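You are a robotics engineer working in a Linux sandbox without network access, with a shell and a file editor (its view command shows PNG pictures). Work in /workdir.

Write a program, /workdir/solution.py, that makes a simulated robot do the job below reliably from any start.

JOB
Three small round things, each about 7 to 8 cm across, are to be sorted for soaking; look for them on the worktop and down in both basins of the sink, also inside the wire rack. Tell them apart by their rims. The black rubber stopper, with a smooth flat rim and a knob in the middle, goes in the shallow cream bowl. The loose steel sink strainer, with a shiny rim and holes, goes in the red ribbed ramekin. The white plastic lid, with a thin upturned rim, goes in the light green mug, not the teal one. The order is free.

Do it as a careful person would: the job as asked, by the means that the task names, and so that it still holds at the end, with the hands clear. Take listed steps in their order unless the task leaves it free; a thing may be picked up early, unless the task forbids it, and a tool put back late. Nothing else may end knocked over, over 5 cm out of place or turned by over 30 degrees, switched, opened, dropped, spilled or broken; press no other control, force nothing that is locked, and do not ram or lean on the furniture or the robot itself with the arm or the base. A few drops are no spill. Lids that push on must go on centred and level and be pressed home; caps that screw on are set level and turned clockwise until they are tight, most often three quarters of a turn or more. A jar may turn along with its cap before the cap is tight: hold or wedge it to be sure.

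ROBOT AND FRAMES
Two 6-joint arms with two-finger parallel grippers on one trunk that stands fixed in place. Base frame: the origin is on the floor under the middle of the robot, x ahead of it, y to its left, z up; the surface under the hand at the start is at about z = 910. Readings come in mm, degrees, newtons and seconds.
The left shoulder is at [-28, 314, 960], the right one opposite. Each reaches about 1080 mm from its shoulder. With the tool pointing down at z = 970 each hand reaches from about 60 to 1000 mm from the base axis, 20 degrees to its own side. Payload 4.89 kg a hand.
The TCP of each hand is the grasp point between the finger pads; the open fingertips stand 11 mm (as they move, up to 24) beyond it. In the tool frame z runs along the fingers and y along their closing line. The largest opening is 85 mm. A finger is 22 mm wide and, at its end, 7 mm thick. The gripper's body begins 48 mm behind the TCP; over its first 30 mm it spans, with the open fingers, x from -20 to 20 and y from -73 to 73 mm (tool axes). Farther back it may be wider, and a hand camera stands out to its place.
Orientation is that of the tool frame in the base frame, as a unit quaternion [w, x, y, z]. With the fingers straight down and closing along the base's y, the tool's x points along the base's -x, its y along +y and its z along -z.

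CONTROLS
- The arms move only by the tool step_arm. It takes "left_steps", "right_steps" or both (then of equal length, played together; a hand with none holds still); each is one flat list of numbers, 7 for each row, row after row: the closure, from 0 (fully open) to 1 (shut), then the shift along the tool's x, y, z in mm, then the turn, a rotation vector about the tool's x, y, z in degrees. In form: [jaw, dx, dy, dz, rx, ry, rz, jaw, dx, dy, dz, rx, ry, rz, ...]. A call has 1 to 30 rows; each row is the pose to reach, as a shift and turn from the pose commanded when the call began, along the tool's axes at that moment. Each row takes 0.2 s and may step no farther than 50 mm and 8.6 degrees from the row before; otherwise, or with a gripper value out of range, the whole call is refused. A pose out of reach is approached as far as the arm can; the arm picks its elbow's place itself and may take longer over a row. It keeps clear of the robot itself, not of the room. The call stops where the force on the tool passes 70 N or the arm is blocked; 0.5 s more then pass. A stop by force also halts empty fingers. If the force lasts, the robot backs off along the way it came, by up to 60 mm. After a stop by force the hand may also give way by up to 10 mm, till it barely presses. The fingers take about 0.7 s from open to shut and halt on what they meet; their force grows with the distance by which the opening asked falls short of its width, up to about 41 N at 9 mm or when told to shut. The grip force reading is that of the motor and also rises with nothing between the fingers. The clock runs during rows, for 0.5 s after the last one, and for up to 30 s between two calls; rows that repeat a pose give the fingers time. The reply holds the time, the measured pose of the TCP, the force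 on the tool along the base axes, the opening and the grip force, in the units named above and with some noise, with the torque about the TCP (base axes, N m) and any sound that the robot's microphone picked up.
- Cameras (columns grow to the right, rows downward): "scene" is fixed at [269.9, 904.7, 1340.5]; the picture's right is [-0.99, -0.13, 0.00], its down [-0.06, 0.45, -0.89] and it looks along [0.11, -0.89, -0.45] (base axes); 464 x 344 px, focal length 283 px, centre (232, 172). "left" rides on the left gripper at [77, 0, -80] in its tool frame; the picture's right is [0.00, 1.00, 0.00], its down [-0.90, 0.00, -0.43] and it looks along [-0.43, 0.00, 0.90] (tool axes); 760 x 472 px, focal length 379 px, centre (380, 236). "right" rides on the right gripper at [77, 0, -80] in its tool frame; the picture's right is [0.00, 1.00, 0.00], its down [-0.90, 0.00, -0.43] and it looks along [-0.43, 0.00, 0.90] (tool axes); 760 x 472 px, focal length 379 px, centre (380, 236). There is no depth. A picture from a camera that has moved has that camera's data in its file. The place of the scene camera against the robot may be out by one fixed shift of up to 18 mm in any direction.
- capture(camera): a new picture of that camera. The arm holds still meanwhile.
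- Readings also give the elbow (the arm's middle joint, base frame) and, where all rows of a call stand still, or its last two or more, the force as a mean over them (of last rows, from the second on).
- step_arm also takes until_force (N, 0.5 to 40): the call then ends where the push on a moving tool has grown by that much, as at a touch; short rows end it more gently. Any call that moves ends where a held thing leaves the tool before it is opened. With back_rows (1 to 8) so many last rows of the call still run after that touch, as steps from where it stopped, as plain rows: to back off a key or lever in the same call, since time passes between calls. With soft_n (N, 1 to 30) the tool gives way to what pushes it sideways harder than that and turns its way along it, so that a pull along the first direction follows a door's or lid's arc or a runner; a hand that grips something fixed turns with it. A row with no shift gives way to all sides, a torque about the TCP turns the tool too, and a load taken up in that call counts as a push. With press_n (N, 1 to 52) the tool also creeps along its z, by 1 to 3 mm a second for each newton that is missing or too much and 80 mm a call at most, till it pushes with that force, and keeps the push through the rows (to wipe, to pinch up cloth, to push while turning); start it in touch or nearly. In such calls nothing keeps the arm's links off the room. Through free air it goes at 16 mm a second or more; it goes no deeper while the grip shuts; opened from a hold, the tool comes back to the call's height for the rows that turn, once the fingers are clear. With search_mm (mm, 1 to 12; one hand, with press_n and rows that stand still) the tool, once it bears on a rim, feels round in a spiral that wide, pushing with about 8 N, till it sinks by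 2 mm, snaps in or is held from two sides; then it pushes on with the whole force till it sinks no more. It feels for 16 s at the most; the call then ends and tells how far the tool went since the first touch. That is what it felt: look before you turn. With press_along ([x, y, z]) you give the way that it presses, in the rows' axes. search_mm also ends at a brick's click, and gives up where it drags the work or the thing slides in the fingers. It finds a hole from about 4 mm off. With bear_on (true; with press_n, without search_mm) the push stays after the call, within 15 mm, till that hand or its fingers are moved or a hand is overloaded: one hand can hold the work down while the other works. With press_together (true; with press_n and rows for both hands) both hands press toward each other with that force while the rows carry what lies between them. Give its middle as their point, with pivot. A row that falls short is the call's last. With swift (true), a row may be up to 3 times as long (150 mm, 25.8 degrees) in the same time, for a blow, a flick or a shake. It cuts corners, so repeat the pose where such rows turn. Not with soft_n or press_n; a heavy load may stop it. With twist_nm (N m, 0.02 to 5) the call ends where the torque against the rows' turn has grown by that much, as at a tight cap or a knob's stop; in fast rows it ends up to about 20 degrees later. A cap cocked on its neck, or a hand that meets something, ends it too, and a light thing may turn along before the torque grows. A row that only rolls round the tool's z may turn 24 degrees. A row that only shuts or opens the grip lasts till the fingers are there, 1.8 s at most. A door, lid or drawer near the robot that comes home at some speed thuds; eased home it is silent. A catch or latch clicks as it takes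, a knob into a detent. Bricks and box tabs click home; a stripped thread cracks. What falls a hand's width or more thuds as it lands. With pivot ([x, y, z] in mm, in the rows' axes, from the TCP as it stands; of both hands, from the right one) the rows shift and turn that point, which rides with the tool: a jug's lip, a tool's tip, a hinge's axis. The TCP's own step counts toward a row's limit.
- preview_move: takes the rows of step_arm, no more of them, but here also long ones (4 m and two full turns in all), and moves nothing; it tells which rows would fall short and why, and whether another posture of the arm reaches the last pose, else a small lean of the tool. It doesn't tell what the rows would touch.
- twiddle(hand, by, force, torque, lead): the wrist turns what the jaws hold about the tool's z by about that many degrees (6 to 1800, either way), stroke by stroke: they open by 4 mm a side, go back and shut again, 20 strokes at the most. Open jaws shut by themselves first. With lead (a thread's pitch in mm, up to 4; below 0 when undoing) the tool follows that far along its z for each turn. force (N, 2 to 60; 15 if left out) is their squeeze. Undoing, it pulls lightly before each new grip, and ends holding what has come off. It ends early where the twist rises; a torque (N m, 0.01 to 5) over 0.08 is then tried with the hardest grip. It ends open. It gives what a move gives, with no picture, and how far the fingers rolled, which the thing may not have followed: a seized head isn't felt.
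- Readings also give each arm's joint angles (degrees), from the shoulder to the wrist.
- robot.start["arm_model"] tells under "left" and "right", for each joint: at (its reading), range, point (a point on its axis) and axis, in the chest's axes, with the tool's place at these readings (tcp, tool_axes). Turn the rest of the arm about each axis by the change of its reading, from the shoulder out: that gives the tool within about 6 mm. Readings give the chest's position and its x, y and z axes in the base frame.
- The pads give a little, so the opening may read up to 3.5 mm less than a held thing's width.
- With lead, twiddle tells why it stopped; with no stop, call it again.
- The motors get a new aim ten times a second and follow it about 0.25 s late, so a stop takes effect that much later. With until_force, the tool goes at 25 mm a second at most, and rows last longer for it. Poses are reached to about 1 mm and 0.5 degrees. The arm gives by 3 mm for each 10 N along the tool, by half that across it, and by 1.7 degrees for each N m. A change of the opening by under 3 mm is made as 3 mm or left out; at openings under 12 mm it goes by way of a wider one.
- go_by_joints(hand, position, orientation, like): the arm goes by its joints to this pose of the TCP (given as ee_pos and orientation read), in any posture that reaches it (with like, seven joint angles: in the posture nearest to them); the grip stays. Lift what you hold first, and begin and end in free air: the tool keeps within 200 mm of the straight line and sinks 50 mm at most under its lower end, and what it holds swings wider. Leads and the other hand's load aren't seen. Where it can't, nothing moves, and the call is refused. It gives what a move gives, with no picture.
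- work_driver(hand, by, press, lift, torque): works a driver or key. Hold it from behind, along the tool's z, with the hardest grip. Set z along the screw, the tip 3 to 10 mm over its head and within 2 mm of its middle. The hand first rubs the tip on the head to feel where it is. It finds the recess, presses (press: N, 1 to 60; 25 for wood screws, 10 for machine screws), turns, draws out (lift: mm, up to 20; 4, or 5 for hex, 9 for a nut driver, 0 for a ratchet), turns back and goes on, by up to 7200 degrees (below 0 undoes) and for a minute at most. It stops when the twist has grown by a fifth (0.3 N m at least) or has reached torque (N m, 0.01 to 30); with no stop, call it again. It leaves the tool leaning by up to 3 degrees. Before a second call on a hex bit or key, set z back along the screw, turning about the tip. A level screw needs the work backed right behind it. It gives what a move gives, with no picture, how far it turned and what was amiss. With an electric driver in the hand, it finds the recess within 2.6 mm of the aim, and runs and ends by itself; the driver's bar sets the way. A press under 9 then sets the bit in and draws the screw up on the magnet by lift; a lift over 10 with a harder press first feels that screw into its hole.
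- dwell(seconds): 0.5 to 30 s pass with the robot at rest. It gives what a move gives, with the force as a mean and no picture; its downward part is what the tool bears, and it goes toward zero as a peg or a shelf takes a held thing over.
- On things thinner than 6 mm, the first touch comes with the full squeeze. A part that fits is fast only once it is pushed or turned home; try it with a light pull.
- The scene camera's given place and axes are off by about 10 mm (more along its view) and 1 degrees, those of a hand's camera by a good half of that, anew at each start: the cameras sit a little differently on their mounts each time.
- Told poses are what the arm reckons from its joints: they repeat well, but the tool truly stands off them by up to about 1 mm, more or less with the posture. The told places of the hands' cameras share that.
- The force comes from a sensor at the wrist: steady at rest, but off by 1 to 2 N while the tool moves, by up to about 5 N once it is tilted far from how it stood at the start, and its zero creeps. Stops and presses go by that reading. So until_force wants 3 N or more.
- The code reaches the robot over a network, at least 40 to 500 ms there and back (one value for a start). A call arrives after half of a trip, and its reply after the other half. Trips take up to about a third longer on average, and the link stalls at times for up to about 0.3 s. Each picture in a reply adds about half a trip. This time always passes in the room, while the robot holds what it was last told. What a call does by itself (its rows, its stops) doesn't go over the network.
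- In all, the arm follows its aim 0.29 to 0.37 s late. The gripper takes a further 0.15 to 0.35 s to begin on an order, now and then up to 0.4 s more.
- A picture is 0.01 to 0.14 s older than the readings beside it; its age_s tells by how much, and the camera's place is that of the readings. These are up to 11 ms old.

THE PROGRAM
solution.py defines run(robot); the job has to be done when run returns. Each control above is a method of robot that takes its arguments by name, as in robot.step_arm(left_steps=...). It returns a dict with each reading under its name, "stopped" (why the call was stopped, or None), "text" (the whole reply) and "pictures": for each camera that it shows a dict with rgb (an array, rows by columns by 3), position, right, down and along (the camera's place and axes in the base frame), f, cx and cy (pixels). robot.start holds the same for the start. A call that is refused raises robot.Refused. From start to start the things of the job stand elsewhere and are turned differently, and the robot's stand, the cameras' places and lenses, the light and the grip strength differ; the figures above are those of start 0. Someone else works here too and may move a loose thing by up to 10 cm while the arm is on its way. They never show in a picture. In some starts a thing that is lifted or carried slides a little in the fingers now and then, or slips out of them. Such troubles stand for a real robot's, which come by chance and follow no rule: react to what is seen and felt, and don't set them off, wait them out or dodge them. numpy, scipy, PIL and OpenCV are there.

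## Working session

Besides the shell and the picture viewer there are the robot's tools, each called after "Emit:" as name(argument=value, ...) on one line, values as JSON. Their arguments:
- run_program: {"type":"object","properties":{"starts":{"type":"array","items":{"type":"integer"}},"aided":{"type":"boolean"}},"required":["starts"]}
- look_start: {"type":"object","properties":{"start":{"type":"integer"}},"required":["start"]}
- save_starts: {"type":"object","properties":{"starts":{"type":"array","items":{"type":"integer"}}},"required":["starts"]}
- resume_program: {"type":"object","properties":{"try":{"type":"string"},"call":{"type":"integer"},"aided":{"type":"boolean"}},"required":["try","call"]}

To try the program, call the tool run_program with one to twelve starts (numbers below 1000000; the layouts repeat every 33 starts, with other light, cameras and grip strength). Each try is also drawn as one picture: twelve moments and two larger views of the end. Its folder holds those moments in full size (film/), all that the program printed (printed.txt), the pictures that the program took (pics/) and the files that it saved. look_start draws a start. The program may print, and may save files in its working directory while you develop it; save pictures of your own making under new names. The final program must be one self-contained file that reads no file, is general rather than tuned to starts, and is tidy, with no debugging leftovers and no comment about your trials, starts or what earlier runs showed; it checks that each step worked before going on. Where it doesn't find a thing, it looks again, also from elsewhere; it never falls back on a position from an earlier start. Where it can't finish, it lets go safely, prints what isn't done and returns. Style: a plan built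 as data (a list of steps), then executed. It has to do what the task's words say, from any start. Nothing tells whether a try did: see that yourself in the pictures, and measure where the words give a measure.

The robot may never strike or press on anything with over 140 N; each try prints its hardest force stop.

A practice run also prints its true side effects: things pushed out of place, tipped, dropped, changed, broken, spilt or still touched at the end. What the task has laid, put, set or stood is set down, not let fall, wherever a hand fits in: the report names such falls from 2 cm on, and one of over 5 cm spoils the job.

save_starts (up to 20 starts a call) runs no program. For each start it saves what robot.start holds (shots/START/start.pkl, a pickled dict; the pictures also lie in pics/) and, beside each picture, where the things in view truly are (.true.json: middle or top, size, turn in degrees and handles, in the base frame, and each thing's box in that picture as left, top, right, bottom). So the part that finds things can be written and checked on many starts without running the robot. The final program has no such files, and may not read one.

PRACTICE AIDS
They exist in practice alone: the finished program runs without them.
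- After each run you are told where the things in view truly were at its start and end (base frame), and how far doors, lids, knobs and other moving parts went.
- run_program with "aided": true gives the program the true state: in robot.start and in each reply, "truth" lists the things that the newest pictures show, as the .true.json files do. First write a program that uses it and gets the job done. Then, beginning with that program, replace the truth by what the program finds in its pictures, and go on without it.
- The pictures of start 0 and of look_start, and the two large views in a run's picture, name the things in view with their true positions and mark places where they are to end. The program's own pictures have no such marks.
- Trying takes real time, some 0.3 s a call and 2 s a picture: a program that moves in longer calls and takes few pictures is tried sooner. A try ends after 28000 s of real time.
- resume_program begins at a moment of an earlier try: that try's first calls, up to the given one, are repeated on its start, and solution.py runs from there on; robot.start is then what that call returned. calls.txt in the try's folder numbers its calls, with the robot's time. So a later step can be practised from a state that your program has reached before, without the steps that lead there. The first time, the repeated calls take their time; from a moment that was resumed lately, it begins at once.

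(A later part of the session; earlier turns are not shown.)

```bash
cd /workdir && ls && wc -l src/*.py dev/*.py && cat build.sh && cat src/p1_model.py
```

```text
H.npy
__pycache__
ba.py
ba2.py
build.sh
cal0.pkl
common.py
d1.py
d2.py
d3.py
d4.py
dev
ends.py
ev.pkl
ev.py
f1.txt
f2.txt
fake.py
geo.py
lg.py
m10.py
m2.py
m3.py
m4.py
m5.py
m6.py
m7.py
m8.py
m9.py
mont.py
pics
prof.py
rack.npy
runs
shots
solution.py
src
start0
t1.py
t2.py
t3.py
tab.py
tab2.py
v
  456 src/p1_model.py
  195 src/p2_view.py
  200 src/p3_detect.py
  134 src/p4_grip.py
   92 src/p5_body.py
  280 src/p6_job.py
   38 dev/base.py
   14 dev/e1.py
   41 dev/e2.py
  107 dev/wrap.py
 1557 total
#!/bin/bash
cd /workdir; cat src/p*.py > solution.py
case $1 in truth) cat dev/wrap.py >> solution.py; echo "USE_TRUTH = True" >> solution.py;; dev) cat dev/wrap.py >> solution.py; echo "USE_TRUTH = False" >> solution.py;; esac
python3 -m py_compile solution.py
"""Sort the sink stopper, the sink strainer and the plastic lid into their dishes.

Lengths are in mm. Poses are in the robot's base frame. The kitchen is described in the
sink's frame: the origin is the middle of the sink's front edge, the first axis runs to the
back, the second to the left. Every loose thing of the job is found in the pictures.
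"""
import copy
import itertools
from dataclasses import dataclass

import cv2
import numpy as np
from scipy import ndimage, optimize
from scipy.spatial.transform import Rotation

UP = np.array([0.0, 0.0, 1.0])

# ---------------------------------------------------------------- the kitchen and its things

WORKTOP, WORKTOP_UNDERSIDE, WORKTOP_FRONT = 910.0, 880.0, -122.0
SINK_LENGTH, SINK_HALF_WIDTH, BASIN_FLOOR, DIVIDER_TOP = 460.0, 390.0, 638.0, 772.0
RACK_MIDDLE, RACK_HALF, RACK_FLOOR, RACK_TOP = (224.0, -189.0), (189.0, 158.0), 655.0, 755.0
DRAIN, DRAIN_RADIUS = (330.0, 156.0), 42.0

# Room that the arms leave alone, as capsules (one end, other end, radius).
KEEP_OUT = [
    ((513, 0, 910), (513, 0, 1210), 40),         # tap: riser, arc, spout and lever
    ((513, 0, 1210), (480, 8, 1280), 32),
    ((480, 8, 1280), (416, 25, 1303), 32),
    ((416, 25, 1303), (345, 43, 1270), 32),
    ((345, 43, 1270), (303, 54, 1170), 34),
    ((513, 0, 1070), (453, -107, 1131), 28),
    ((520, -290, 915), (520, 370, 915), 65),     # ledge behind the sink
    ((530, 367, 910), (510, 367, 1000), 50),     # soap dispenser
    ((720, 230, 950), (720, 230, 960), 150),     # fruit bowl
    ((602, -346, 910), (602, -346, 1100), 80),   # vase and flowers
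    ((602, -346, 1300), (602, -346, 1380), 185),
    ((428, -773, 910), (428, -773, 985), 55),    # back row of the worktop
    ((608, -810, 910), (608, -810, 1030), 60),
    ((518, -983, 910), (518, -983, 1040), 80),
    ((548, -1263, 910), (548, -1263, 980), 160),
    ((860, -1300, 1000), (860, -600, 1000), 190),
]


@dataclass(frozen=True)
class Thing:
    """A thing to be sorted, and how the fingers take it. Heights count from its foot."""
    name: str
    radius: float
    height: float
    width: float       # between the pads
    squeeze: float     # the opening that is asked for to hold it
    opening: float     # on the way in and out
    grip_z: float      # middle of the part that is gripped
    tips_z: float      # lowest point of the fingertips
    side_lean: int     # degrees that the tool may lean along its closing line
    slack: float       # degrees that the thing may be off level when it is let go
    handle: float = 0

    def distance(self, offsets):
        return corner_distance(norm(offsets[:, :2]) - self.radius, offsets[:, 2] - self.height)


@dataclass(frozen=True)
class Dish:
    """A dish on the worktop. Heights count from the worktop."""
    name: str
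    radius: float
    height: float
    handle: float      # how far anything stands out beyond the rim
    seat_z: float      # where the foot of its thing is when the fingers open
    narrow: bool       # too narrow for the fingers with the thing between them

    def distance(self, offsets):
        out, rise = norm(offsets[:, :2]) - self.radius, offsets[:, 2] - self.height
        wall = corner_distance(np.maximum(-4 - out, out), rise)
        return np.minimum(wall, corner_distance(np.maximum(-4 - out, out - self.handle), rise + 10))


STOPPER = Thing("sink stopper", 40.5, 25, 30, 18, 60, 17, 10.5, 0, 12)
STRAINER = Thing("sink strainer", 41, 31, 12, 0, 23, 25, 10.5, 15, 8)
LID = Thing("plastic lid", 31, 10, 62, 49, 80, 6, 1.5, 0, 45)
BOWL = Dish("cream bowl", 87, 45, 0, 8, False)
RAMEKIN = Dish("red ramekin", 44.5, 46, 0, 24, False)
MUG = Dish("light green mug", 42.5, 90, 40, 90, True)

# Sights: a place in the sink's frame, the camera's distance, the slant of the view (mm back and
# to the left for each mm down) and the spin of the hand in degrees (None for any).
RIGHT_WORKTOP_SIGHTS = [
    ((150, -760, WORKTOP), 480, (0.15, 0), 0), ((120, -560, WORKTOP), 450, (0.15, 0.2), 80),
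    ((100, -640, WORKTOP), 340, (0.5, 0), 0), ((130, -720, WORKTOP), 400, (0, -0.2), -80),
    ((60, -560, WORKTOP), 330, (0, 0), 40), ((60, -760, WORKTOP), 330, (0.3, 0), -40),
]
LEFT_WORKTOP_SIGHTS = [
    ((100, -450, WORKTOP), 450, (0.1, -0.2), 0), ((100, -480, WORKTOP), 420, (0.15, -0.2), 80),
    ((60, -500, WORKTOP), 330, (0.3, -0.5), 0), ((80, -480, WORKTOP), 370, (0, 0), -80),
    ((60, -560, WORKTOP), 330, (0, -0.2), 40), ((60, -560, WORKTOP), 330, (0.3, -0.3), -40),
]
SINK_SIGHTS = [((224, -210, 700), 400, slant, None)
               for slant in ((0, 0), (0, 0.4), (0.4, 0), (-0.3, 0), (0, -0.45))]
SINK_SIGHTS += [((210, 200, BASIN_FLOOR), 460, (0.1, 0), None)]
SEARCH_SIGHTS = [((a, b, WORKTOP), 420, (0.2, 0), None) for a in (20, 300) for b in (-560, -860)]
SEARCH_SIGHTS += [((-40, b, WORKTOP), 400, (0, 0), None) for b in (-220, 150)]
SEARCH_SIGHTS += [((120, 520, WORKTOP), 420, (0.2, 0), None), ((100, -1120, WORKTOP), 420, (0, 0), None)]
SEARCH_SIGHTS += [((a, b, BASIN_FLOOR if b > 0 else RACK_FLOOR), 370, (0, 0), None)
                  for a in (130, 320) for b in (-280, -120, 130, 270)]

PLAN = [
    ("find_sink", {}),
    ("calibrate", {"hand": "right", "sights": RIGHT_WORKTOP_SIGHTS}),
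    ("place_sink", {}),
    ("calibrate", {"hand": "left", "sights": LEFT_WORKTOP_SIGHTS}),
    ("survey", {"hand": "left", "sights": SINK_SIGHTS}),
    ("place_sink", {}),
    ("map_room", {"items": [BOWL, MUG, RAMEKIN, LID, STOPPER, STRAINER]}),
    ("sort", {"thing": LID, "dish": MUG}),
    ("sort", {"thing": STOPPER, "dish": BOWL}),
    ("sort", {"thing": STRAINER, "dish": RAMEKIN}),
    ("review", {}),
    ("clear_hands", {}),
]
ATTEMPTS = 10


class Trouble(Exception):
    """Something did not go as planned."""


class NoWay(Trouble):
    """An arm cannot get to where it is wanted."""


class Hopeless(Trouble):
    """Trying again would not help."""


class Blocked(Hopeless):
    """An arm has met something on a way that seemed free."""


class Lost(Trouble):
    """A thing or dish has to be looked for, beginning at a place."""

    def __init__(self, item, place, why):
        super().__init__(f"the {item.name} {why}")
        self.item, self.place = item, place


# ---------------------------------------------------------------- geometry

def dot(u, v):
    return np.einsum("...i,...i", u, v)


def norm(v):
    return np.sqrt(dot(v, v))


def turn_z(angle):
    return Rotation.from_rotvec([0, 0, angle]).as_matrix()


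def tool_axes(angles):
    """Tool axes for rows of (yaw, pitch, roll) in degrees; all zero is straight down."""
    turned = Rotation.from_euler("ZYX", np.asarray(angles) * [1, -1, 1], degrees=True)
    return turned.as_matrix() * [-1, 1, -1]


def capsule_distance(points, a, b, radius):
    line, rel = b - a, points - a
    t = np.clip(dot(rel, line) / dot(line, line), 0, 1)
    return norm(rel - t[..., None] * line) - radius


def corner_distance(u, v):
    """Signed distance to the solid where both u and v are negative."""
    return np.where(np.minimum(u, v) > 0, np.sqrt(u * u + v * v), np.maximum(u, v))


def circle(radius, count):
    angle = np.arange(count) * 2 * np.pi / count
    return radius * np.column_stack([np.cos(angle), np.sin(angle), np.zeros(count)])


# ---------------------------------------------------------------- the arms

def link_angle(gap):
    return np.arcsin((gap / 2 - 5.65) / 57.4)


def finger_reach(gap):
    """How far the fingertips stand beyond the TCP at this opening."""
    return 57.4 * np.cos(link_angle(gap)) - 32.9


def hand_balls(gap):
    """The hand as balls (x, y, z, radius) in its tool frame, without the very fingertips."""
    tip, swing = finger_reach(gap), link_angle(85.3) - link_angle(gap)
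    knuckle = np.array([30.6 + 31.5 * np.cos(swing) + 4.1 * np.sin(swing),
                        -83.5 + 31.5 * np.sin(swing) - 4.1 * np.cos(swing)])
    joint = np.array([gap / 2 + 25.5, tip - 51])
    finger = [(gap / 2 + 7, tip - 20), (gap / 2 + 8, tip - 35), (gap / 2 + 10, tip - 48)]
    finger += list(np.linspace(joint, knuckle, 5))
    balls = [(x, side * y, z, 8) for y, z in finger for side in (-1, 1) for x in (-6, 6)]
    balls += [(0, y, z, 21) for y, z in ((0, -65), (-22, -82), (22, -82), (-24, -100), (24, -100))]
    balls += [(0, 0, z, 43) for z in (-128, -155, -190, -225, -262)]
    balls += [(81, 0, -100, 24), (52, 0, -115, 12), (-45, 0, -95, 21), (-45, 0, -114, 21)]
    return np.array(balls, float)


@dataclass
class Hold:
    """A held thing with its foot and its upright axis in the tool frame."""
    thing: Thing
    foot: np.ndarray
    axes: np.ndarray

    def balls(self):
        ring = circle(self.thing.radius - 12, 10) + 12 * UP
        return np.column_stack([self.foot + ring @ self.axes.T, np.full(len(ring), 12.0)])


class Arm:
    """One arm. A posture is (bearing, upper arm, forearm, wrist link, side lean, spin) in rad."""
    UPPER, FORE, WRIST, TOOL, OFFSET = 425.0, 392.0, 100.0, 242.0, 134.0
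    TRAVEL = np.array([650.0, 550.0, 400.0, 220.0, 220.0, 70.0])    # mm of motion for each rad

    def __init__(self, name, start):
        self.name = name
        self.side = 1 if name == "left" else -1
        self.base = np.add(start["chest position"], start["arm_model"][name]["point"][0])
        self.mount = np.zeros(6)    # correction of the camera's told place and axes
        self.closure = 0.0
        self.hold = None
        self.read(start)

    def read(self, reply):
        w, x, y, z = reply[self.name + "_orientation"]
        self.tcp = np.array(reply[self.name + "_ee_pos"], float)
        self.axes = Rotation.from_quat([x, y, z, w]).as_matrix()
        self.gap = float(np.clip(reply[self.name + "_finger_gap"], 0, 85.3))
        self.posture = self.solve(self.tcp, self.axes)[0]

    @staticmethod
    def plane(bearing):
        out = np.stack([np.cos(bearing), np.sin(bearing), 0 * bearing], -1)
        return out, np.cross(UP, out)

    def chain(self, posture):
        """The links as capsules, the TCP and the tool axes."""
        out, left = self.plane(posture[..., 0])
        sin, cos = np.sin(posture)[..., None], np.cos(posture)[..., None]
        upper, fore, link = (out * sin[..., i, :] + UP * cos[..., i, :] for i in (1, 2, 3))
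        inward = -self.side * left
        z = np.cross(left, link) * cos[..., 4, :] - inward * sin[..., 4, :]
        x = -link * cos[..., 5, :] + np.cross(z, link) * sin[..., 5, :]
        shoulder = self.base + 138 * inward
        elbow = self.base + 7 * inward + self.UPPER * upper
        wrist = elbow + self.FORE * fore
        bend = wrist + (self.OFFSET - 7) * inward
        head = bend + self.WRIST * link
        links = [(shoulder, elbow + 131 * inward, 58), (elbow, elbow + 140 * inward, 64),
                 (elbow, wrist, 50), (wrist - 20 * inward, bend, 50), (bend - 10 * link, head, 50)]
        return links, head + self.TOOL * z, np.stack([x, np.cross(z, x), z], -1)

    def solve(self, tcp, axes):
        """The elbow-up posture for each pose, and whether the joints allow it."""
        x, z = axes[..., 0], axes[..., 2]
        head = tcp - self.TOOL * z - self.base
        span = np.maximum(np.hypot(head[..., 0], head[..., 1]), self.OFFSET)
        bearing = np.arctan2(head[..., 1], head[..., 0]) + self.side * np.arcsin(self.OFFSET / span)
        out, left = self.plane(bearing)
        lean = np.arcsin(self.side * dot(z, left))
        pitch = np.arctan2(-z[..., 2], dot(z, out))
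        link = out * np.sin(pitch)[..., None] + UP * np.cos(pitch)[..., None]
        spin = np.arctan2(dot(x, np.cross(z, link)), -dot(x, link))
        r, h = dot(head - self.WRIST * link, out), dot(head - self.WRIST * link, UP)
        cos = (r * r + h * h - self.UPPER ** 2 - self.FORE ** 2) / (2 * self.UPPER * self.FORE)
        bend = np.arccos(np.clip(cos, -1, 1))
        upper = np.arctan2(r, h) - np.arctan2(self.FORE * np.sin(bend),
                                              self.UPPER + self.FORE * np.cos(bend))
        posture = np.stack([bearing, upper, upper + bend, pitch, lean, spin], -1)
        return posture, self.allows(posture) & (span > self.OFFSET + 25)

    @staticmethod
    def allows(posture):
        bearing, upper, fore, pitch, lean, spin = np.degrees(np.moveaxis(posture, -1, 0))
        return ((abs(bearing) < 130) & (abs(upper - 15) < 85) & (abs(fore - upper - 84) < 72)
                & (abs(pitch - 90) < 65) & (abs(lean) < 50) & (abs(spin) < 170))

    def capsules(self):
        """The whole arm as it stands, for the other arm to keep off."""
        links, tcp, axes = self.chain(self.posture)
        return links + [(tcp - 30 * axes[:, 2], tcp - self.TOOL * axes[:, 2], 95),
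                        (self.base - 160 * UP, self.base + 10 * UP, 75)]

    def clearance(self, posture, room, gap, hold=None):
        """The least distance from the arm and its load to anything else, for each posture."""
        links, tcp, axes = self.chain(posture)
        balls = hand_balls(gap) if hold is None else np.vstack([hand_balls(gap), hold.balls()])
        hand = tcp[:, None] + balls[:, :3] @ np.swapaxes(axes, 1, 2)
        points, radii = [hand], [balls[:, 3]]
        for (a, b, radius), count, first in zip(links, (4, 2, 10, 5, 4), (0.4, 0, 0, 0, 0)):
            points.append(np.stack([a + t * (b - a) for t in np.linspace(first, 1, count)], 1))
            radii.append(np.full(count, radius))
        radii = np.concatenate(radii)
        free = room.distance(np.concatenate(points, 1).reshape(-1, 3), self, room.margin + 75)
        free = np.min(free.reshape(-1, len(radii)) - radii, 1)
        (shoulder, elbow, radius), big = links[0], balls[:, 3] > 20
        own = [(shoulder[:, None], elbow[:, None], radius + 10),
               (self.base, shoulder[:, None], 75), (self.base - 160 * UP, self.base, 80)]
        for capsule in own:
            free = np.minimum(free, np.min(capsule_distance(hand[:, big], *capsule) - balls[big, 3], 1))
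        # The shoulder's housing dips below the worktop. It moves little, so it needs less room.
        for point in (self.base + 1.3 * (shoulder - self.base), shoulder + 0.2 * (elbow - shoulder)):
            free = np.minimum(free, 4 * (room.furniture_distance(point) - 62))
        return free


# ---------------------------------------------------------------- what the arms must not touch

def outside_rack(local):
    """How far places in the sink's frame lie outside the rack's rim."""
    u, v = (abs(local[..., i] - RACK_MIDDLE[i]) - RACK_HALF[i] for i in (0, 1))
    return np.maximum(np.maximum(u, v), (u + v + 38) / np.sqrt(2))


class Room:
    """The kitchen as far as it is known: the sink's place, the things seen, the rack's load."""
    MARGIN = 30.0
    CELL, GRID_CORNER, GRID_SHAPE = 4.0, np.array([0.0, -390.0, 650.0]), (116, 98, 60)

    def __init__(self, arms):
        self.arms = arms
        self.places = {}        # thing or dish -> its foot
        self.margin = self.MARGIN + 40    # kept on the way; more till the sink is placed exactly
        self.rack_load = None   # distance to what lies in the rack, on a grid
        self.set_sink((0, 0, 0))

    def without(self, thing, arms=False):
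        """The same room with a thing taken out, and with the arms out of each other's way."""
        room = copy.copy(self)
        room.places = {item: foot for item, foot in self.places.items() if item is not thing}
        room.arms = [] if arms else self.arms
        return room

    def set_sink(self, pose):
        self.sink = np.array(pose, float)
        self.origin, self.axes = np.array([pose[0], pose[1], 0.0]), turn_z(pose[2])

    def to_sink(self, points):
        return (points - self.origin) @ self.axes

    def to_base(self, points):
        return np.asarray(points, float) @ self.axes.T + self.origin

    def zone_floor(self, point):
        """The height of what a thing at this place stands on."""
        a, b, _ = self.to_sink(point)
        if not (0 < a < SINK_LENGTH and abs(b) < SINK_HALF_WIDTH):
            return WORKTOP
        return BASIN_FLOOR if b > 0 else RACK_FLOOR

    def furniture_distance(self, points):
        a, b, z = np.moveaxis(self.to_sink(points), -1, 0)
        inset = 3 + 20 * np.clip((WORKTOP_UNDERSIDE - z) / 240, 0, 1)
        wall = np.minimum(np.minimum(a, SINK_LENGTH - a), SINK_HALF_WIDTH - abs(b)) - inset
        top = corner_distance(np.maximum(wall, WORKTOP_FRONT - a), z - WORKTOP)
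        divider = corner_distance(abs(b) - 20, z - DIVIDER_TOP - 3)
        return np.minimum(np.minimum(top, divider), z - BASIN_FLOOR)

    def rack_distance(self, local):
        outside = outside_rack(local)
        slope = 0.22 * np.maximum(RACK_TOP - local[..., 2], 0)
        free = corner_distance(abs(outside + slope) - 2, local[..., 2] - RACK_TOP)
        if self.rack_load is None:
            return np.minimum(free, corner_distance(outside, local[..., 2] - RACK_TOP - 80))
        cell = np.moveaxis((local - self.GRID_CORNER) / self.CELL, -1, 0)
        load = ndimage.map_coordinates(self.rack_load, cell, order=1, cval=200)
        return np.minimum(free, load)

    def distance(self, points, arm, enough):
        """The distance from each point to the nearest obstacle; beyond enough it is not exact."""
        free = self.furniture_distance(points)
        low = points[:, 2] < WORKTOP
        free[low] = np.minimum(free[low], self.rack_distance(self.to_sink(points[low])))
        x, y, z = points.T.copy()

        def round_about(a, b, reach):
            (x0, y0, z0), (x1, y1, z1) = np.minimum(a, b) - reach, np.maximum(a, b) + reach
            return np.flatnonzero((x > x0) & (x < x1) & (y > y0) & (y < y1) & (z > z0) & (z < z1))

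        capsules = [(self.to_base(a), self.to_base(b), radius) for a, b, radius in KEEP_OUT]
        capsules.append((700 * UP, 1700 * UP, 70))    # the robot's mast
        capsules += [c for other in self.arms if other is not arm for c in other.capsules()]
        for a, b, radius in capsules:
            near = round_about(a, b, radius + enough)
            free[near] = np.minimum(free[near], capsule_distance(points[near], a, b, radius))
        for item, foot in self.places.items():
            near = round_about(foot, foot + item.height * UP, item.radius + item.handle + enough)
            free[near] = np.minimum(free[near], item.distance(points[near] - foot))
        return free


def find_route(arm, goal, room):
    """Postures that lead from where the arm is to the goal without touching anything."""
    start, rng = arm.posture, np.random.default_rng(0)
    ends = np.minimum(arm.clearance(np.array([start, goal]), room, arm.gap, arm.hold), room.margin) - 2
    hand_ends = room.to_sink(arm.chain(np.array([start, goal]))[1])
    front = min(WORKTOP_FRONT + 80, hand_ends[:, 0].min() - 10) if arm.hold else -np.inf

    def length(a, b):
        return norm((a - b) * Arm.TRAVEL)

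    def passable(way):
        wanted = np.minimum(ends[0] + 0.12 * length(way, start), ends[1] + 0.12 * length(way, goal))
        free = arm.clearance(way, room, arm.gap, arm.hold) >= np.minimum(wanted, room.margin)
        return free & (room.to_sink(arm.chain(way)[1])[:, 0] > front)

    def straight(a, b):
        return passable(np.linspace(a, b, int(length(a, b) / 18) + 2)).all()

    def shortened(way):
        for _ in range(70):
            if len(way) < 3:
                break
            i, j = np.sort(rng.choice(len(way) - 1, 2, replace=False))
            a, b = (way[k] + rng.random() * (way[k + 1] - way[k]) for k in (i, j))
            if straight(a, b):
                way = way[:i + 1] + [a, b] + way[j + 1:]
        kept = [way[0]]
        for via, following in zip(way[1:], way[2:]):
            if not straight(kept[-1], following):
                kept.append(via)
        return kept[1:] + way[-1:]

    if straight(start, goal):
        return [goal]
    share = np.clip(rng.uniform(-0.3, 1.3, (2500, 1)), 0, 1)
    spread = np.linspace(100, 400, 2500)[:, None] * [1, 1, 1, 0.12, 0.12, 0.08] / Arm.TRAVEL
    aims = start + share * (goal - start) + rng.normal(0, spread)
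    trees = [[[start]], [[goal]]]    # ways that grow from either end until two of them meet
    for turn, aim in enumerate(aims[Arm.allows(aims)]):
        own, other = trees[turn % 2], trees[1 - turn % 2]
        way = own[np.argmin(length(np.array([way[-1] for way in own]), aim))]
        new = way[-1] + (aim - way[-1]) * min(1, rng.uniform(60, 260) / length(aim, way[-1]))
        if straight(way[-1], new):
            own.append(way + [new])
            mate = other[np.argmin(length(np.array([way[-1] for way in other]), new))]
            if straight(new, mate[-1]):
                whole = own[-1] + mate[::-1]
                return shortened(whole[::-1] if turn % 2 else whole)
    raise NoWay(f"the {arm.name} arm has no free way")
```

```bash
cd /workdir && cat src/p2_view.py src/p3_detect.py
```

```text
# ---------------------------------------------------------------- pictures

class View:
    """A picture with its camera; a hand's picture knows what the hand itself hides."""

    def __init__(self, picture, arm=None):
        self.rgb, self.arm = picture["rgb"], arm
        self.focal = picture["f"]
        self.centre = np.array([picture["cx"], picture["cy"]]) - 0.5
        self.told_place = np.array(picture["position"], float)
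        told = np.column_stack([picture["right"], picture["down"], picture["along"]])
        self.told_axes = Rotation.from_matrix(told).as_matrix()
        if arm:
            self.tcp, self.tool, self.gap, self.hold = arm.tcp, arm.axes, arm.gap, arm.hold

    def camera(self, mount=None):
        if mount is None:
            mount = self.arm.mount if self.arm else np.zeros(6)
        twist = Rotation.from_rotvec(mount[3:], degrees=True).as_matrix()
        return self.told_place + self.told_axes @ mount[:3], self.told_axes @ twist

    def project(self, points):
        place, axes = self.camera()
        rel = (points - place) @ axes
        return self.centre + self.focal * rel[..., :2] / np.maximum(rel[..., 2:], 1)

    def on_plane(self, pixels, z, mount=None):
        place, axes = self.camera(mount)
        rays = np.column_stack([(pixels - self.centre) / self.focal, np.ones(len(pixels))]) @ axes.T
        return place + rays * (z - place[2]) / rays[:, 2:]

    def unhidden(self, with_load=False):
        """The pixels that show neither the fingers nor what they hold."""
        mask = np.ones(self.rgb.shape[:2], np.uint8)
        if not self.arm:
            return mask
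        pad = 1.5 if self.arm.mount.any() else 10
        tip, half = finger_reach(self.gap), self.gap / 2
        sections = [(11, half, half + 8, tip), (11, half, half + 15, tip - 7),
                    (12, half, half + 16, tip - 36), (15, half - 1, half + 35, tip - 46),
                    (19, max(half - 22, 0), 76, -60)]
        solids = [np.array([(sx * (x + pad), side * y, z + pad) for x, y0, y1, z in pair
                            for sx in (-1, 1) for y in (y0 - pad, y1 + pad)])
                  for pair in zip(sections, sections[1:]) for side in (-1, 1)]
        if self.hold and not with_load:
            rim = circle(self.hold.thing.radius + 4, 24)
            body = np.vstack([rim - 4 * UP, rim + self.hold.thing.height * UP])
            solids.append(self.hold.foot + body @ self.hold.axes.T)
        for solid in solids:
            pixels = np.clip(self.project(self.tcp + solid @ self.tool.T), -3000, 3000)
            cv2.fillConvexPoly(mask, cv2.convexHull(pixels.astype(np.int32)), 0)
        return mask

    def sample(self, points, with_load=False):
        """The colours at a grid of points, and which of them are in sight."""
        pixels = np.clip(self.project(points), -9, 9999).astype(np.float32)
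        colour = cv2.remap(self.rgb, pixels, None, cv2.INTER_CUBIC, borderMode=cv2.BORDER_REPLICATE)
        seen = cv2.remap(self.unhidden(with_load), pixels, None, cv2.INTER_NEAREST)
        return colour.astype(np.float32), seen > 0


def level_grid(a_range, b_range, z, step):
    a, b = np.meshgrid(np.arange(*a_range, step), np.arange(*b_range, step), indexing="ij")
    return np.dstack([a, b, np.full(a.shape, z)]).astype(float)


def blur(image, sigma):
    return cv2.GaussianBlur(image, (0, 0), sigma)


def slide(image, kernel):
    return cv2.filter2D(image.astype(np.float32), -1, kernel.astype(np.float32),
                        borderType=cv2.BORDER_CONSTANT)


def peak(score):
    """The row and column of a map's highest point, to a fraction of a cell."""
    i, j = np.unravel_index(np.argmax(score), score.shape)
    padded = np.pad(score, 1, mode="edge")
    lines = padded[i:i + 3, j + 1], padded[i + 1, j:j + 3]
    return np.array([i, j]) + [0.5 * (a - c) / min(a - 2 * b + c, -1e-9) for a, b, c in lines]


def worktop_inset(local):
    """How far places in the sink's frame lie inside the worktop's edges."""
    a, b = local[..., 0], local[..., 1]
    hole = corner_distance(abs(a - SINK_LENGTH / 2) - SINK_LENGTH / 2, abs(b) - SINK_HALF_WIDTH)
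    return np.minimum(hole, a - WORKTOP_FRONT)


def spot_sink(views):
    """The sink's rough pose: where a dark opening of its size lies in a bright worktop."""
    step = 10
    grid = level_grid((-600, 1800), (-1300, 1900), WORKTOP, step)
    evidence = np.zeros(grid.shape[:2], np.float32)
    for view in views:
        colour, seen = view.sample(grid)
        seen &= norm(grid - view.told_place) < 1400
        level = np.log(colour.min(-1) + 10)
        evidence += seen * np.clip(3 * (level - np.percentile(level[seen], 90) + 0.5), -1, 1)
    offsets = level_grid((-700, 701), (-700, 701), 0, step)
    middle, best = np.array([SINK_LENGTH / 2, 0, 0]), (-np.inf, None)
    for yaw in np.radians(np.arange(-75, 76, 2.5)):
        local = offsets @ turn_z(yaw) + middle
        a, b = local[..., 0], abs(local[..., 1])
        around = (a > WORKTOP_FRONT) & (a < SINK_LENGTH) & (b < SINK_HALF_WIDTH + 120)
        score = slide(evidence, around * np.where(worktop_inset(local) > 0, 1.0, -0.6))
        if score.max() > best[0]:
            origin = grid[0, 0] + np.append(peak(score) * step, 0) - turn_z(yaw) @ middle
            best = score.max(), (origin[0], origin[1], yaw)
    return np.array(best[1])


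def fit_sink(views, rough):
    """Refine the sink's pose on the bright worktop's edges: in front, and round the sink."""
    edge = [(0, b, -1, 0) for b in range(-350, 351, 10)]    # a place, and the way into the worktop
    edge += [(a, -SINK_HALF_WIDTH, 0, -1) for a in range(40, int(SINK_LENGTH) - 40, 5)]
    edge += [(WORKTOP_FRONT, b, 1, 0) for b in range(-1000, 351, 15)]
    edge = np.array(edge, float)
    edge, inward = np.pad(edge[:, :2], ((0, 0), (0, 1))), np.pad(edge[:, 2:], ((0, 0), (0, 1)))
    images = [(view, np.log(blur(view.rgb.min(-1).astype(np.float32), 1) + 10), view.unhidden())
              for view in views]
    scale = np.array([1, 1, 500])

    def mismatch(x, width):
        axes = turn_z(x[2] / scale[2])
        rim, normal = edge @ axes.T + [x[0], x[1], 0], inward @ axes.T
        total = np.sum((x - rough * scale) ** 2) / 200
        for view, level, mask in images:
            face_seen = dot(view.camera()[0] - rim, normal) < 0
            line = rim + np.where(face_seen, WORKTOP_UNDERSIDE, WORKTOP)[:, None] * UP
            steps = np.array([-1, -0.6, -0.2, 0.2, 0.6, 1])[:, None, None] * width
            pixels = np.clip(view.project(line + steps * normal), -9, 9999).astype(np.float32)
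            values = cv2.remap(level, pixels, None, cv2.INTER_LINEAR)
            seen = cv2.remap(mask, pixels, None, cv2.INTER_NEAREST).all(0)
            total -= np.sum(seen * np.tanh(values[3:].mean(0) - values[:3].mean(0)))
        return total

    def refined(x):
        for width in (40, 15, 6):
            simplex = x + np.vstack([np.zeros(3), np.eye(3) * width / 2])
            x = optimize.minimize(mismatch, x, (width,), "Nelder-Mead",
                                  options={"initial_simplex": simplex, "xatol": 0.2, "fatol": 0.2}).x
        return x

    fits = [refined(rough * scale + turn_z(rough[2]) @ [0, b, 0]) for b in (-35, 0, 35)]
    return min(fits, key=lambda x: mismatch(x, 6)) / scale


def speckle_matches(views, room, reach):
    """Pixels in pairs of views that show the same speckles of the worktop."""
    half = 22
    local = level_grid((WORKTOP_FRONT, 460), (-1050, 0), WORKTOP, 1)
    grid, flats = room.to_base(local), []
    for view in views:
        colour, seen = view.sample(grid)
        level = np.log(colour.mean(-1) + 20)
        usable = seen & (worktop_inset(local) > 12) & (norm(grid - view.camera()[0]) < 650)
        flats.append((view, np.clip(blur(level, 1.2) - blur(level, 4), -0.04, 0.04),
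                      ndimage.minimum_filter(usable, 2 * half + 9)))
    border, matches = half + reach, []
    for (one, flat_1, ok_1), (two, flat_2, ok_2) in itertools.combinations(flats, 2):
        found = []
        for i in range(border, grid.shape[0] - border, 36):
            for j in range(border, grid.shape[1] - border, 36):
                if not (ok_1[i, j] and ok_2[i, j]):
                    continue
                patch = flat_1[i - half:i + half + 1, j - half:j + half + 1]
                area = flat_2[i - border:i + border + 1, j - border:j + border + 1]
                score = cv2.matchTemplate(area, patch, cv2.TM_CCOEFF_NORMED)
                if score.max() > 0.6:
                    shift = room.axes @ np.append(peak(score) - reach, 0)
                    found.append((one.project(grid[i, j]), two.project(grid[i, j] + shift)))
        if len(found) >= 5:
            matches.append((one, two, *np.swapaxes(found, 0, 1)))
    return matches


def fit_mount(arm, views, room):
    """Correct the hand camera's mount so that its views of the worktop agree; True if they do."""
    for reach, scales in ((30, (6, 2, 0.7)), (5, (0.4,))):
        matches = speckle_matches(views, room, reach)
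        if len(matches) < 3:
            return False

        def errors(mount):
            gaps = [one.on_plane(p, WORKTOP, mount) - two.on_plane(q, WORKTOP, mount)
                    for one, two, p, q in matches]
            return np.concatenate([np.vstack(gaps)[:, :2].ravel(), mount / [30, 30, 30, 3, 3, 3]])

        for scale in scales:
            arm.mount = optimize.least_squares(errors, arm.mount, loss="cauchy", f_scale=scale).x
    return np.sum(abs(errors(arm.mount)) < 0.6) > max(100, 0.5 * len(errors(arm.mount)))


# ---------------------------------------------------------------- finding round things

def ramp(value, low, high):
    return np.clip((value - low) / (high - low), 0, 1)


class Flat:
    """A view laid flat on a plane at 1 mm a cell, with measures taken round each cell."""

    def __init__(self, colour, seen):
        self.seen = seen
        self.level = np.log(colour + 8)
        smooth = blur(self.level, 1.0)
        down, across = np.gradient(smooth, axis=(0, 1))
        # An edge's strength and twice its direction, as one complex number.
        self.edges = (dot(down, down) - dot(across, across) + 2j * dot(down, across)) / 3

    @staticmethod
    def band(inner, outer):
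        reach = int(outer) + 2
        offset = np.add.outer(np.arange(-reach, reach + 1), 1j * np.arange(-reach, reach + 1))
        weight = ramp(abs(offset), inner - 1, inner) * ramp(abs(offset), outer + 1, outer)
        return weight / weight.sum(), np.angle(offset)

    def share_seen(self, inner, outer):
        return slide(self.seen, self.band(inner, outer)[0])

    def mean(self, values, inner, outer):
        total = slide(values * self.seen, self.band(inner, outer)[0])
        return total / np.maximum(self.share_seen(inner, outer), 0.05)

    def roundness(self, inner, outer, faint):
        """1 where edges in the band run round the cell, -1 where they run out from it."""
        field = self.seen * self.edges / (abs(self.edges) + faint ** 2)
        weight, angle = self.band(inner, outer)
        total = (slide(field.real, weight * np.cos(2 * angle))
                 + slide(field.imag, weight * np.sin(2 * angle)))
        return total / np.maximum(self.share_seen(inner, outer), 0.4)

    def brighter(self, inside, outside):
        grey = self.level.mean(-1)
        return self.mean(grey, *inside) - self.mean(grey, *outside)

    def tinted(self, weights, inside, outside):
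        tint = self.level @ np.array(weights, np.float32)
        return self.mean(tint, *inside) - self.mean(tint, *outside)


def lid_score(flat):
    """A plain white disc with a round edge."""
    edge = flat.roundness(28.5, 31, 0.008)
    rough = flat.mean(ramp(np.sqrt(abs(flat.edges)), 0.006, 0.03), 0, 23)
    white = ramp(flat.brighter((0, 26), (35, 50)), -0.2, -0.03)
    return edge * ramp(rough, 0.4, 0.15) * white * ramp(flat.share_seen(0, 31), 0.4, 0.7)


def stopper_score(flat):
    """A disc that is darker than what it lies on and has no bright spots."""
    edge = flat.roundness(39, 41, 0.03)
    dark = ramp(flat.brighter((22, 38), (43, 52)), -0.05, -0.3)
    rough = flat.mean(ramp(np.sqrt(abs(flat.edges)), 0.08, 0.2), 0, 34)
    return edge * dark * ramp(rough, 0.25, 0.1) * ramp(flat.share_seen(0, 40), 0.4, 0.7)


def strainer_score(flat):
    """A round rim with slots that run out from the middle."""
    rim = np.maximum(flat.roundness(37, 41, 0.04), 0)
    slots = np.maximum(-flat.roundness(24, 31, 0.04), 0)
    return np.sqrt(rim * slots) * ramp(flat.share_seen(0, 41), 0.4, 0.7)


def bowl_score(flat):
    """A wide round rim with a yellowish inside."""
    cream = ramp(flat.tinted((0, 1, -1), (0, 80), (95, 115)), 0.01, 0.06)
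    return flat.roundness(85, 88, 0.008) * cream


def ramekin_score(flat):
    """A thin red ring with a pale inside."""
    red = ramp(flat.tinted((1, -0.5, -0.5), (42, 45), (28, 38)), 0.0, 0.15)
    return flat.roundness(41, 45, 0.015) * red


def mug_score(flat):
    """A round rim with a green inside; in teal, blue is as strong as green."""
    green = np.minimum(flat.level[..., 1] - flat.level[..., 0], flat.level[..., 1] - flat.level[..., 2])
    return flat.roundness(40.5, 43, 0.015) * ramp(flat.mean(green, 25, 40), 0.04, 0.14)


@dataclass(frozen=True)
class Sign:
    """How an item is known: its score, the height of the edge that is scored, the least score."""
    score: object
    rise: float
    least: float


SIGNS = {LID: Sign(lid_score, 8, 0.3), STOPPER: Sign(stopper_score, 4, 0.3),
         STRAINER: Sign(strainer_score, 22, 0.25), BOWL: Sign(bowl_score, 44, 0.25),
         RAMEKIN: Sign(ramekin_score, 45, 0.25), MUG: Sign(mug_score, 89, 0.25)}


def in_sight(room, view, local):
    """Which points, in the sink's frame, the worktop and the divider leave in sight."""
    eye = room.to_sink(view.camera()[0])
    seen = norm(local - eye) < 750
    if local[..., 2].max() < WORKTOP:
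        for z in (WORKTOP, WORKTOP_UNDERSIDE):
            if eye[2] > z:
                a, b, _ = np.moveaxis(local + (eye - local) * (z - local[..., 2:])
                                      / (eye[2] - local[..., 2:]), -1, 0)
                seen &= (a > 0) & (a < SINK_LENGTH) & (abs(b) < SINK_HALF_WIDTH)
    return seen


def score_map(item, view, room, floor, a_range, b_range):
    """How well each place on a floor fits the item; also the places, in the sink's frame."""
    score, rise = SIGNS[item].score, SIGNS[item].rise
    pad = int(item.radius) + 30
    local = level_grid((a_range[0] - pad, a_range[1] + pad), (b_range[0] - pad, b_range[1] + pad),
                       floor + rise, 1)
    colour, seen = view.sample(room.to_base(local))
    fit = score(Flat(colour, seen & in_sight(room, view, local)))
    return fit[pad:-pad, pad:-pad], local[pad:-pad, pad:-pad] - rise * UP


ZONES = {WORKTOP: ((WORKTOP_FRONT, 560), (-1250, 700)),
         BASIN_FLOOR: ((45, SINK_LENGTH - 45), (45, SINK_HALF_WIDTH - 45)),
         RACK_FLOOR: ((45, SINK_LENGTH - 45), (45 - SINK_HALF_WIDTH, -45))}


def visible_part(view, room, floor, a_range, b_range):
    """The ranges cut down to what the view shows of a floor; None if it shows none of it."""
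    local = level_grid(a_range, b_range, floor + 20, 10)
    seen = view.sample(room.to_base(local))[1] & in_sight(room, view, local)
    places = local[seen & ((worktop_inset(local) > 0) == (floor == WORKTOP))]
    return [(column.min(), column.max() + 10) for column in places.T[:2]] if len(places) else None


def detect(item, view, room, near=None, within=0):
    """The best score for the item in a view and its foot; with near, only round that place."""
    best = 0.0, None
    for floor, ranges in ZONES.items():
        if near is not None:
            ranges = [(max(low, round(middle - within)), min(high, round(middle + within)))
                      for (low, high), middle in zip(ranges, room.to_sink(near))]
        if any(low >= high for low, high in ranges) or (isinstance(item, Dish) and floor < WORKTOP):
            continue
        ranges = visible_part(view, room, floor, *ranges)
        if ranges is None:
            continue
        fit, local = score_map(item, view, room, floor, *ranges)
        fit *= (worktop_inset(local) > 0) == (floor == WORKTOP)
        if fit.max() > best[0]:
            best = fit.max(), room.to_base(local[0, 0] + np.append(peak(fit), 0))
    return best


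def is_bare(spot, views):
    """Whether the views that show a spot on the worktop show nothing but worktop round it."""
    grid = level_grid((-60, 61), (-60, 61), 0, 2)
    disc, plain = norm(grid) < 52, []
    for view in views:
        colour, seen = view.sample(spot + grid)
        if seen[disc].all():
            plain.append(np.ptp(np.log(blur(colour, 3)[disc] + 8), axis=0).max() < 0.22)
    return bool(plain) and np.mean(plain) > 0.5


def shows_inside(thing, dish, view, room):
    return True


def carve_rack(views, room, skip):
    """A distance grid of the rack's load: cells that look coloured or bright from all sides."""
    local = Room.GRID_CORNER + Room.CELL * np.moveaxis(np.indices(Room.GRID_SHAPE), 0, -1)
    local = local.reshape(Room.GRID_SHAPE[0], -1, 3)
    tallest = RACK_TOP + np.clip(80 + 0.75 * outside_rack(local), 5, 80)    # tall things lean on the rim
    solid = (local[..., 2] < tallest) & (room.furniture_distance(room.to_base(local)) > 8)
    for foot in skip:
        solid &= norm(local[..., :2] - room.to_sink(foot)[:2]) > 46
    floor = level_grid((60, 400), (-330, -50), RACK_FLOOR, 4)
    for view in views:
        colour, seen = view.sample(room.to_base(floor))
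        if np.mean(seen & in_sight(room, view, floor)) < 0.6:
            continue
        grey = colour[seen & (colour.max(-1) < np.percentile(colour[seen].max(-1), 60))].mean(0)
        level = np.log((blur(view.rgb.astype(np.float32), 1) + 12) / (grey + 12))
        full = (np.ptp(level, axis=-1) > 0.5) | (level.min(-1) > 1.0)
        full = ndimage.binary_opening(ndimage.binary_closing(full), iterations=2)
        empty = (~full & (view.unhidden() > 0)).astype(np.uint8)
        empty[:4] = empty[-4:] = empty[:, :4] = empty[:, -4:] = 0
        pixels = view.project(room.to_base(local)).astype(np.float32)
        looked_through = cv2.remap(empty, pixels, None, cv2.INTER_NEAREST) > 0
        solid &= ~(looked_through & in_sight(room, view, local))
    solid = ndimage.binary_opening(solid.reshape(Room.GRID_SHAPE))
    outside, inside = ndimage.distance_transform_edt(~solid), ndimage.distance_transform_edt(solid)
    return Room.CELL * np.where(solid, 0.5 - inside, outside - 0.5)
```

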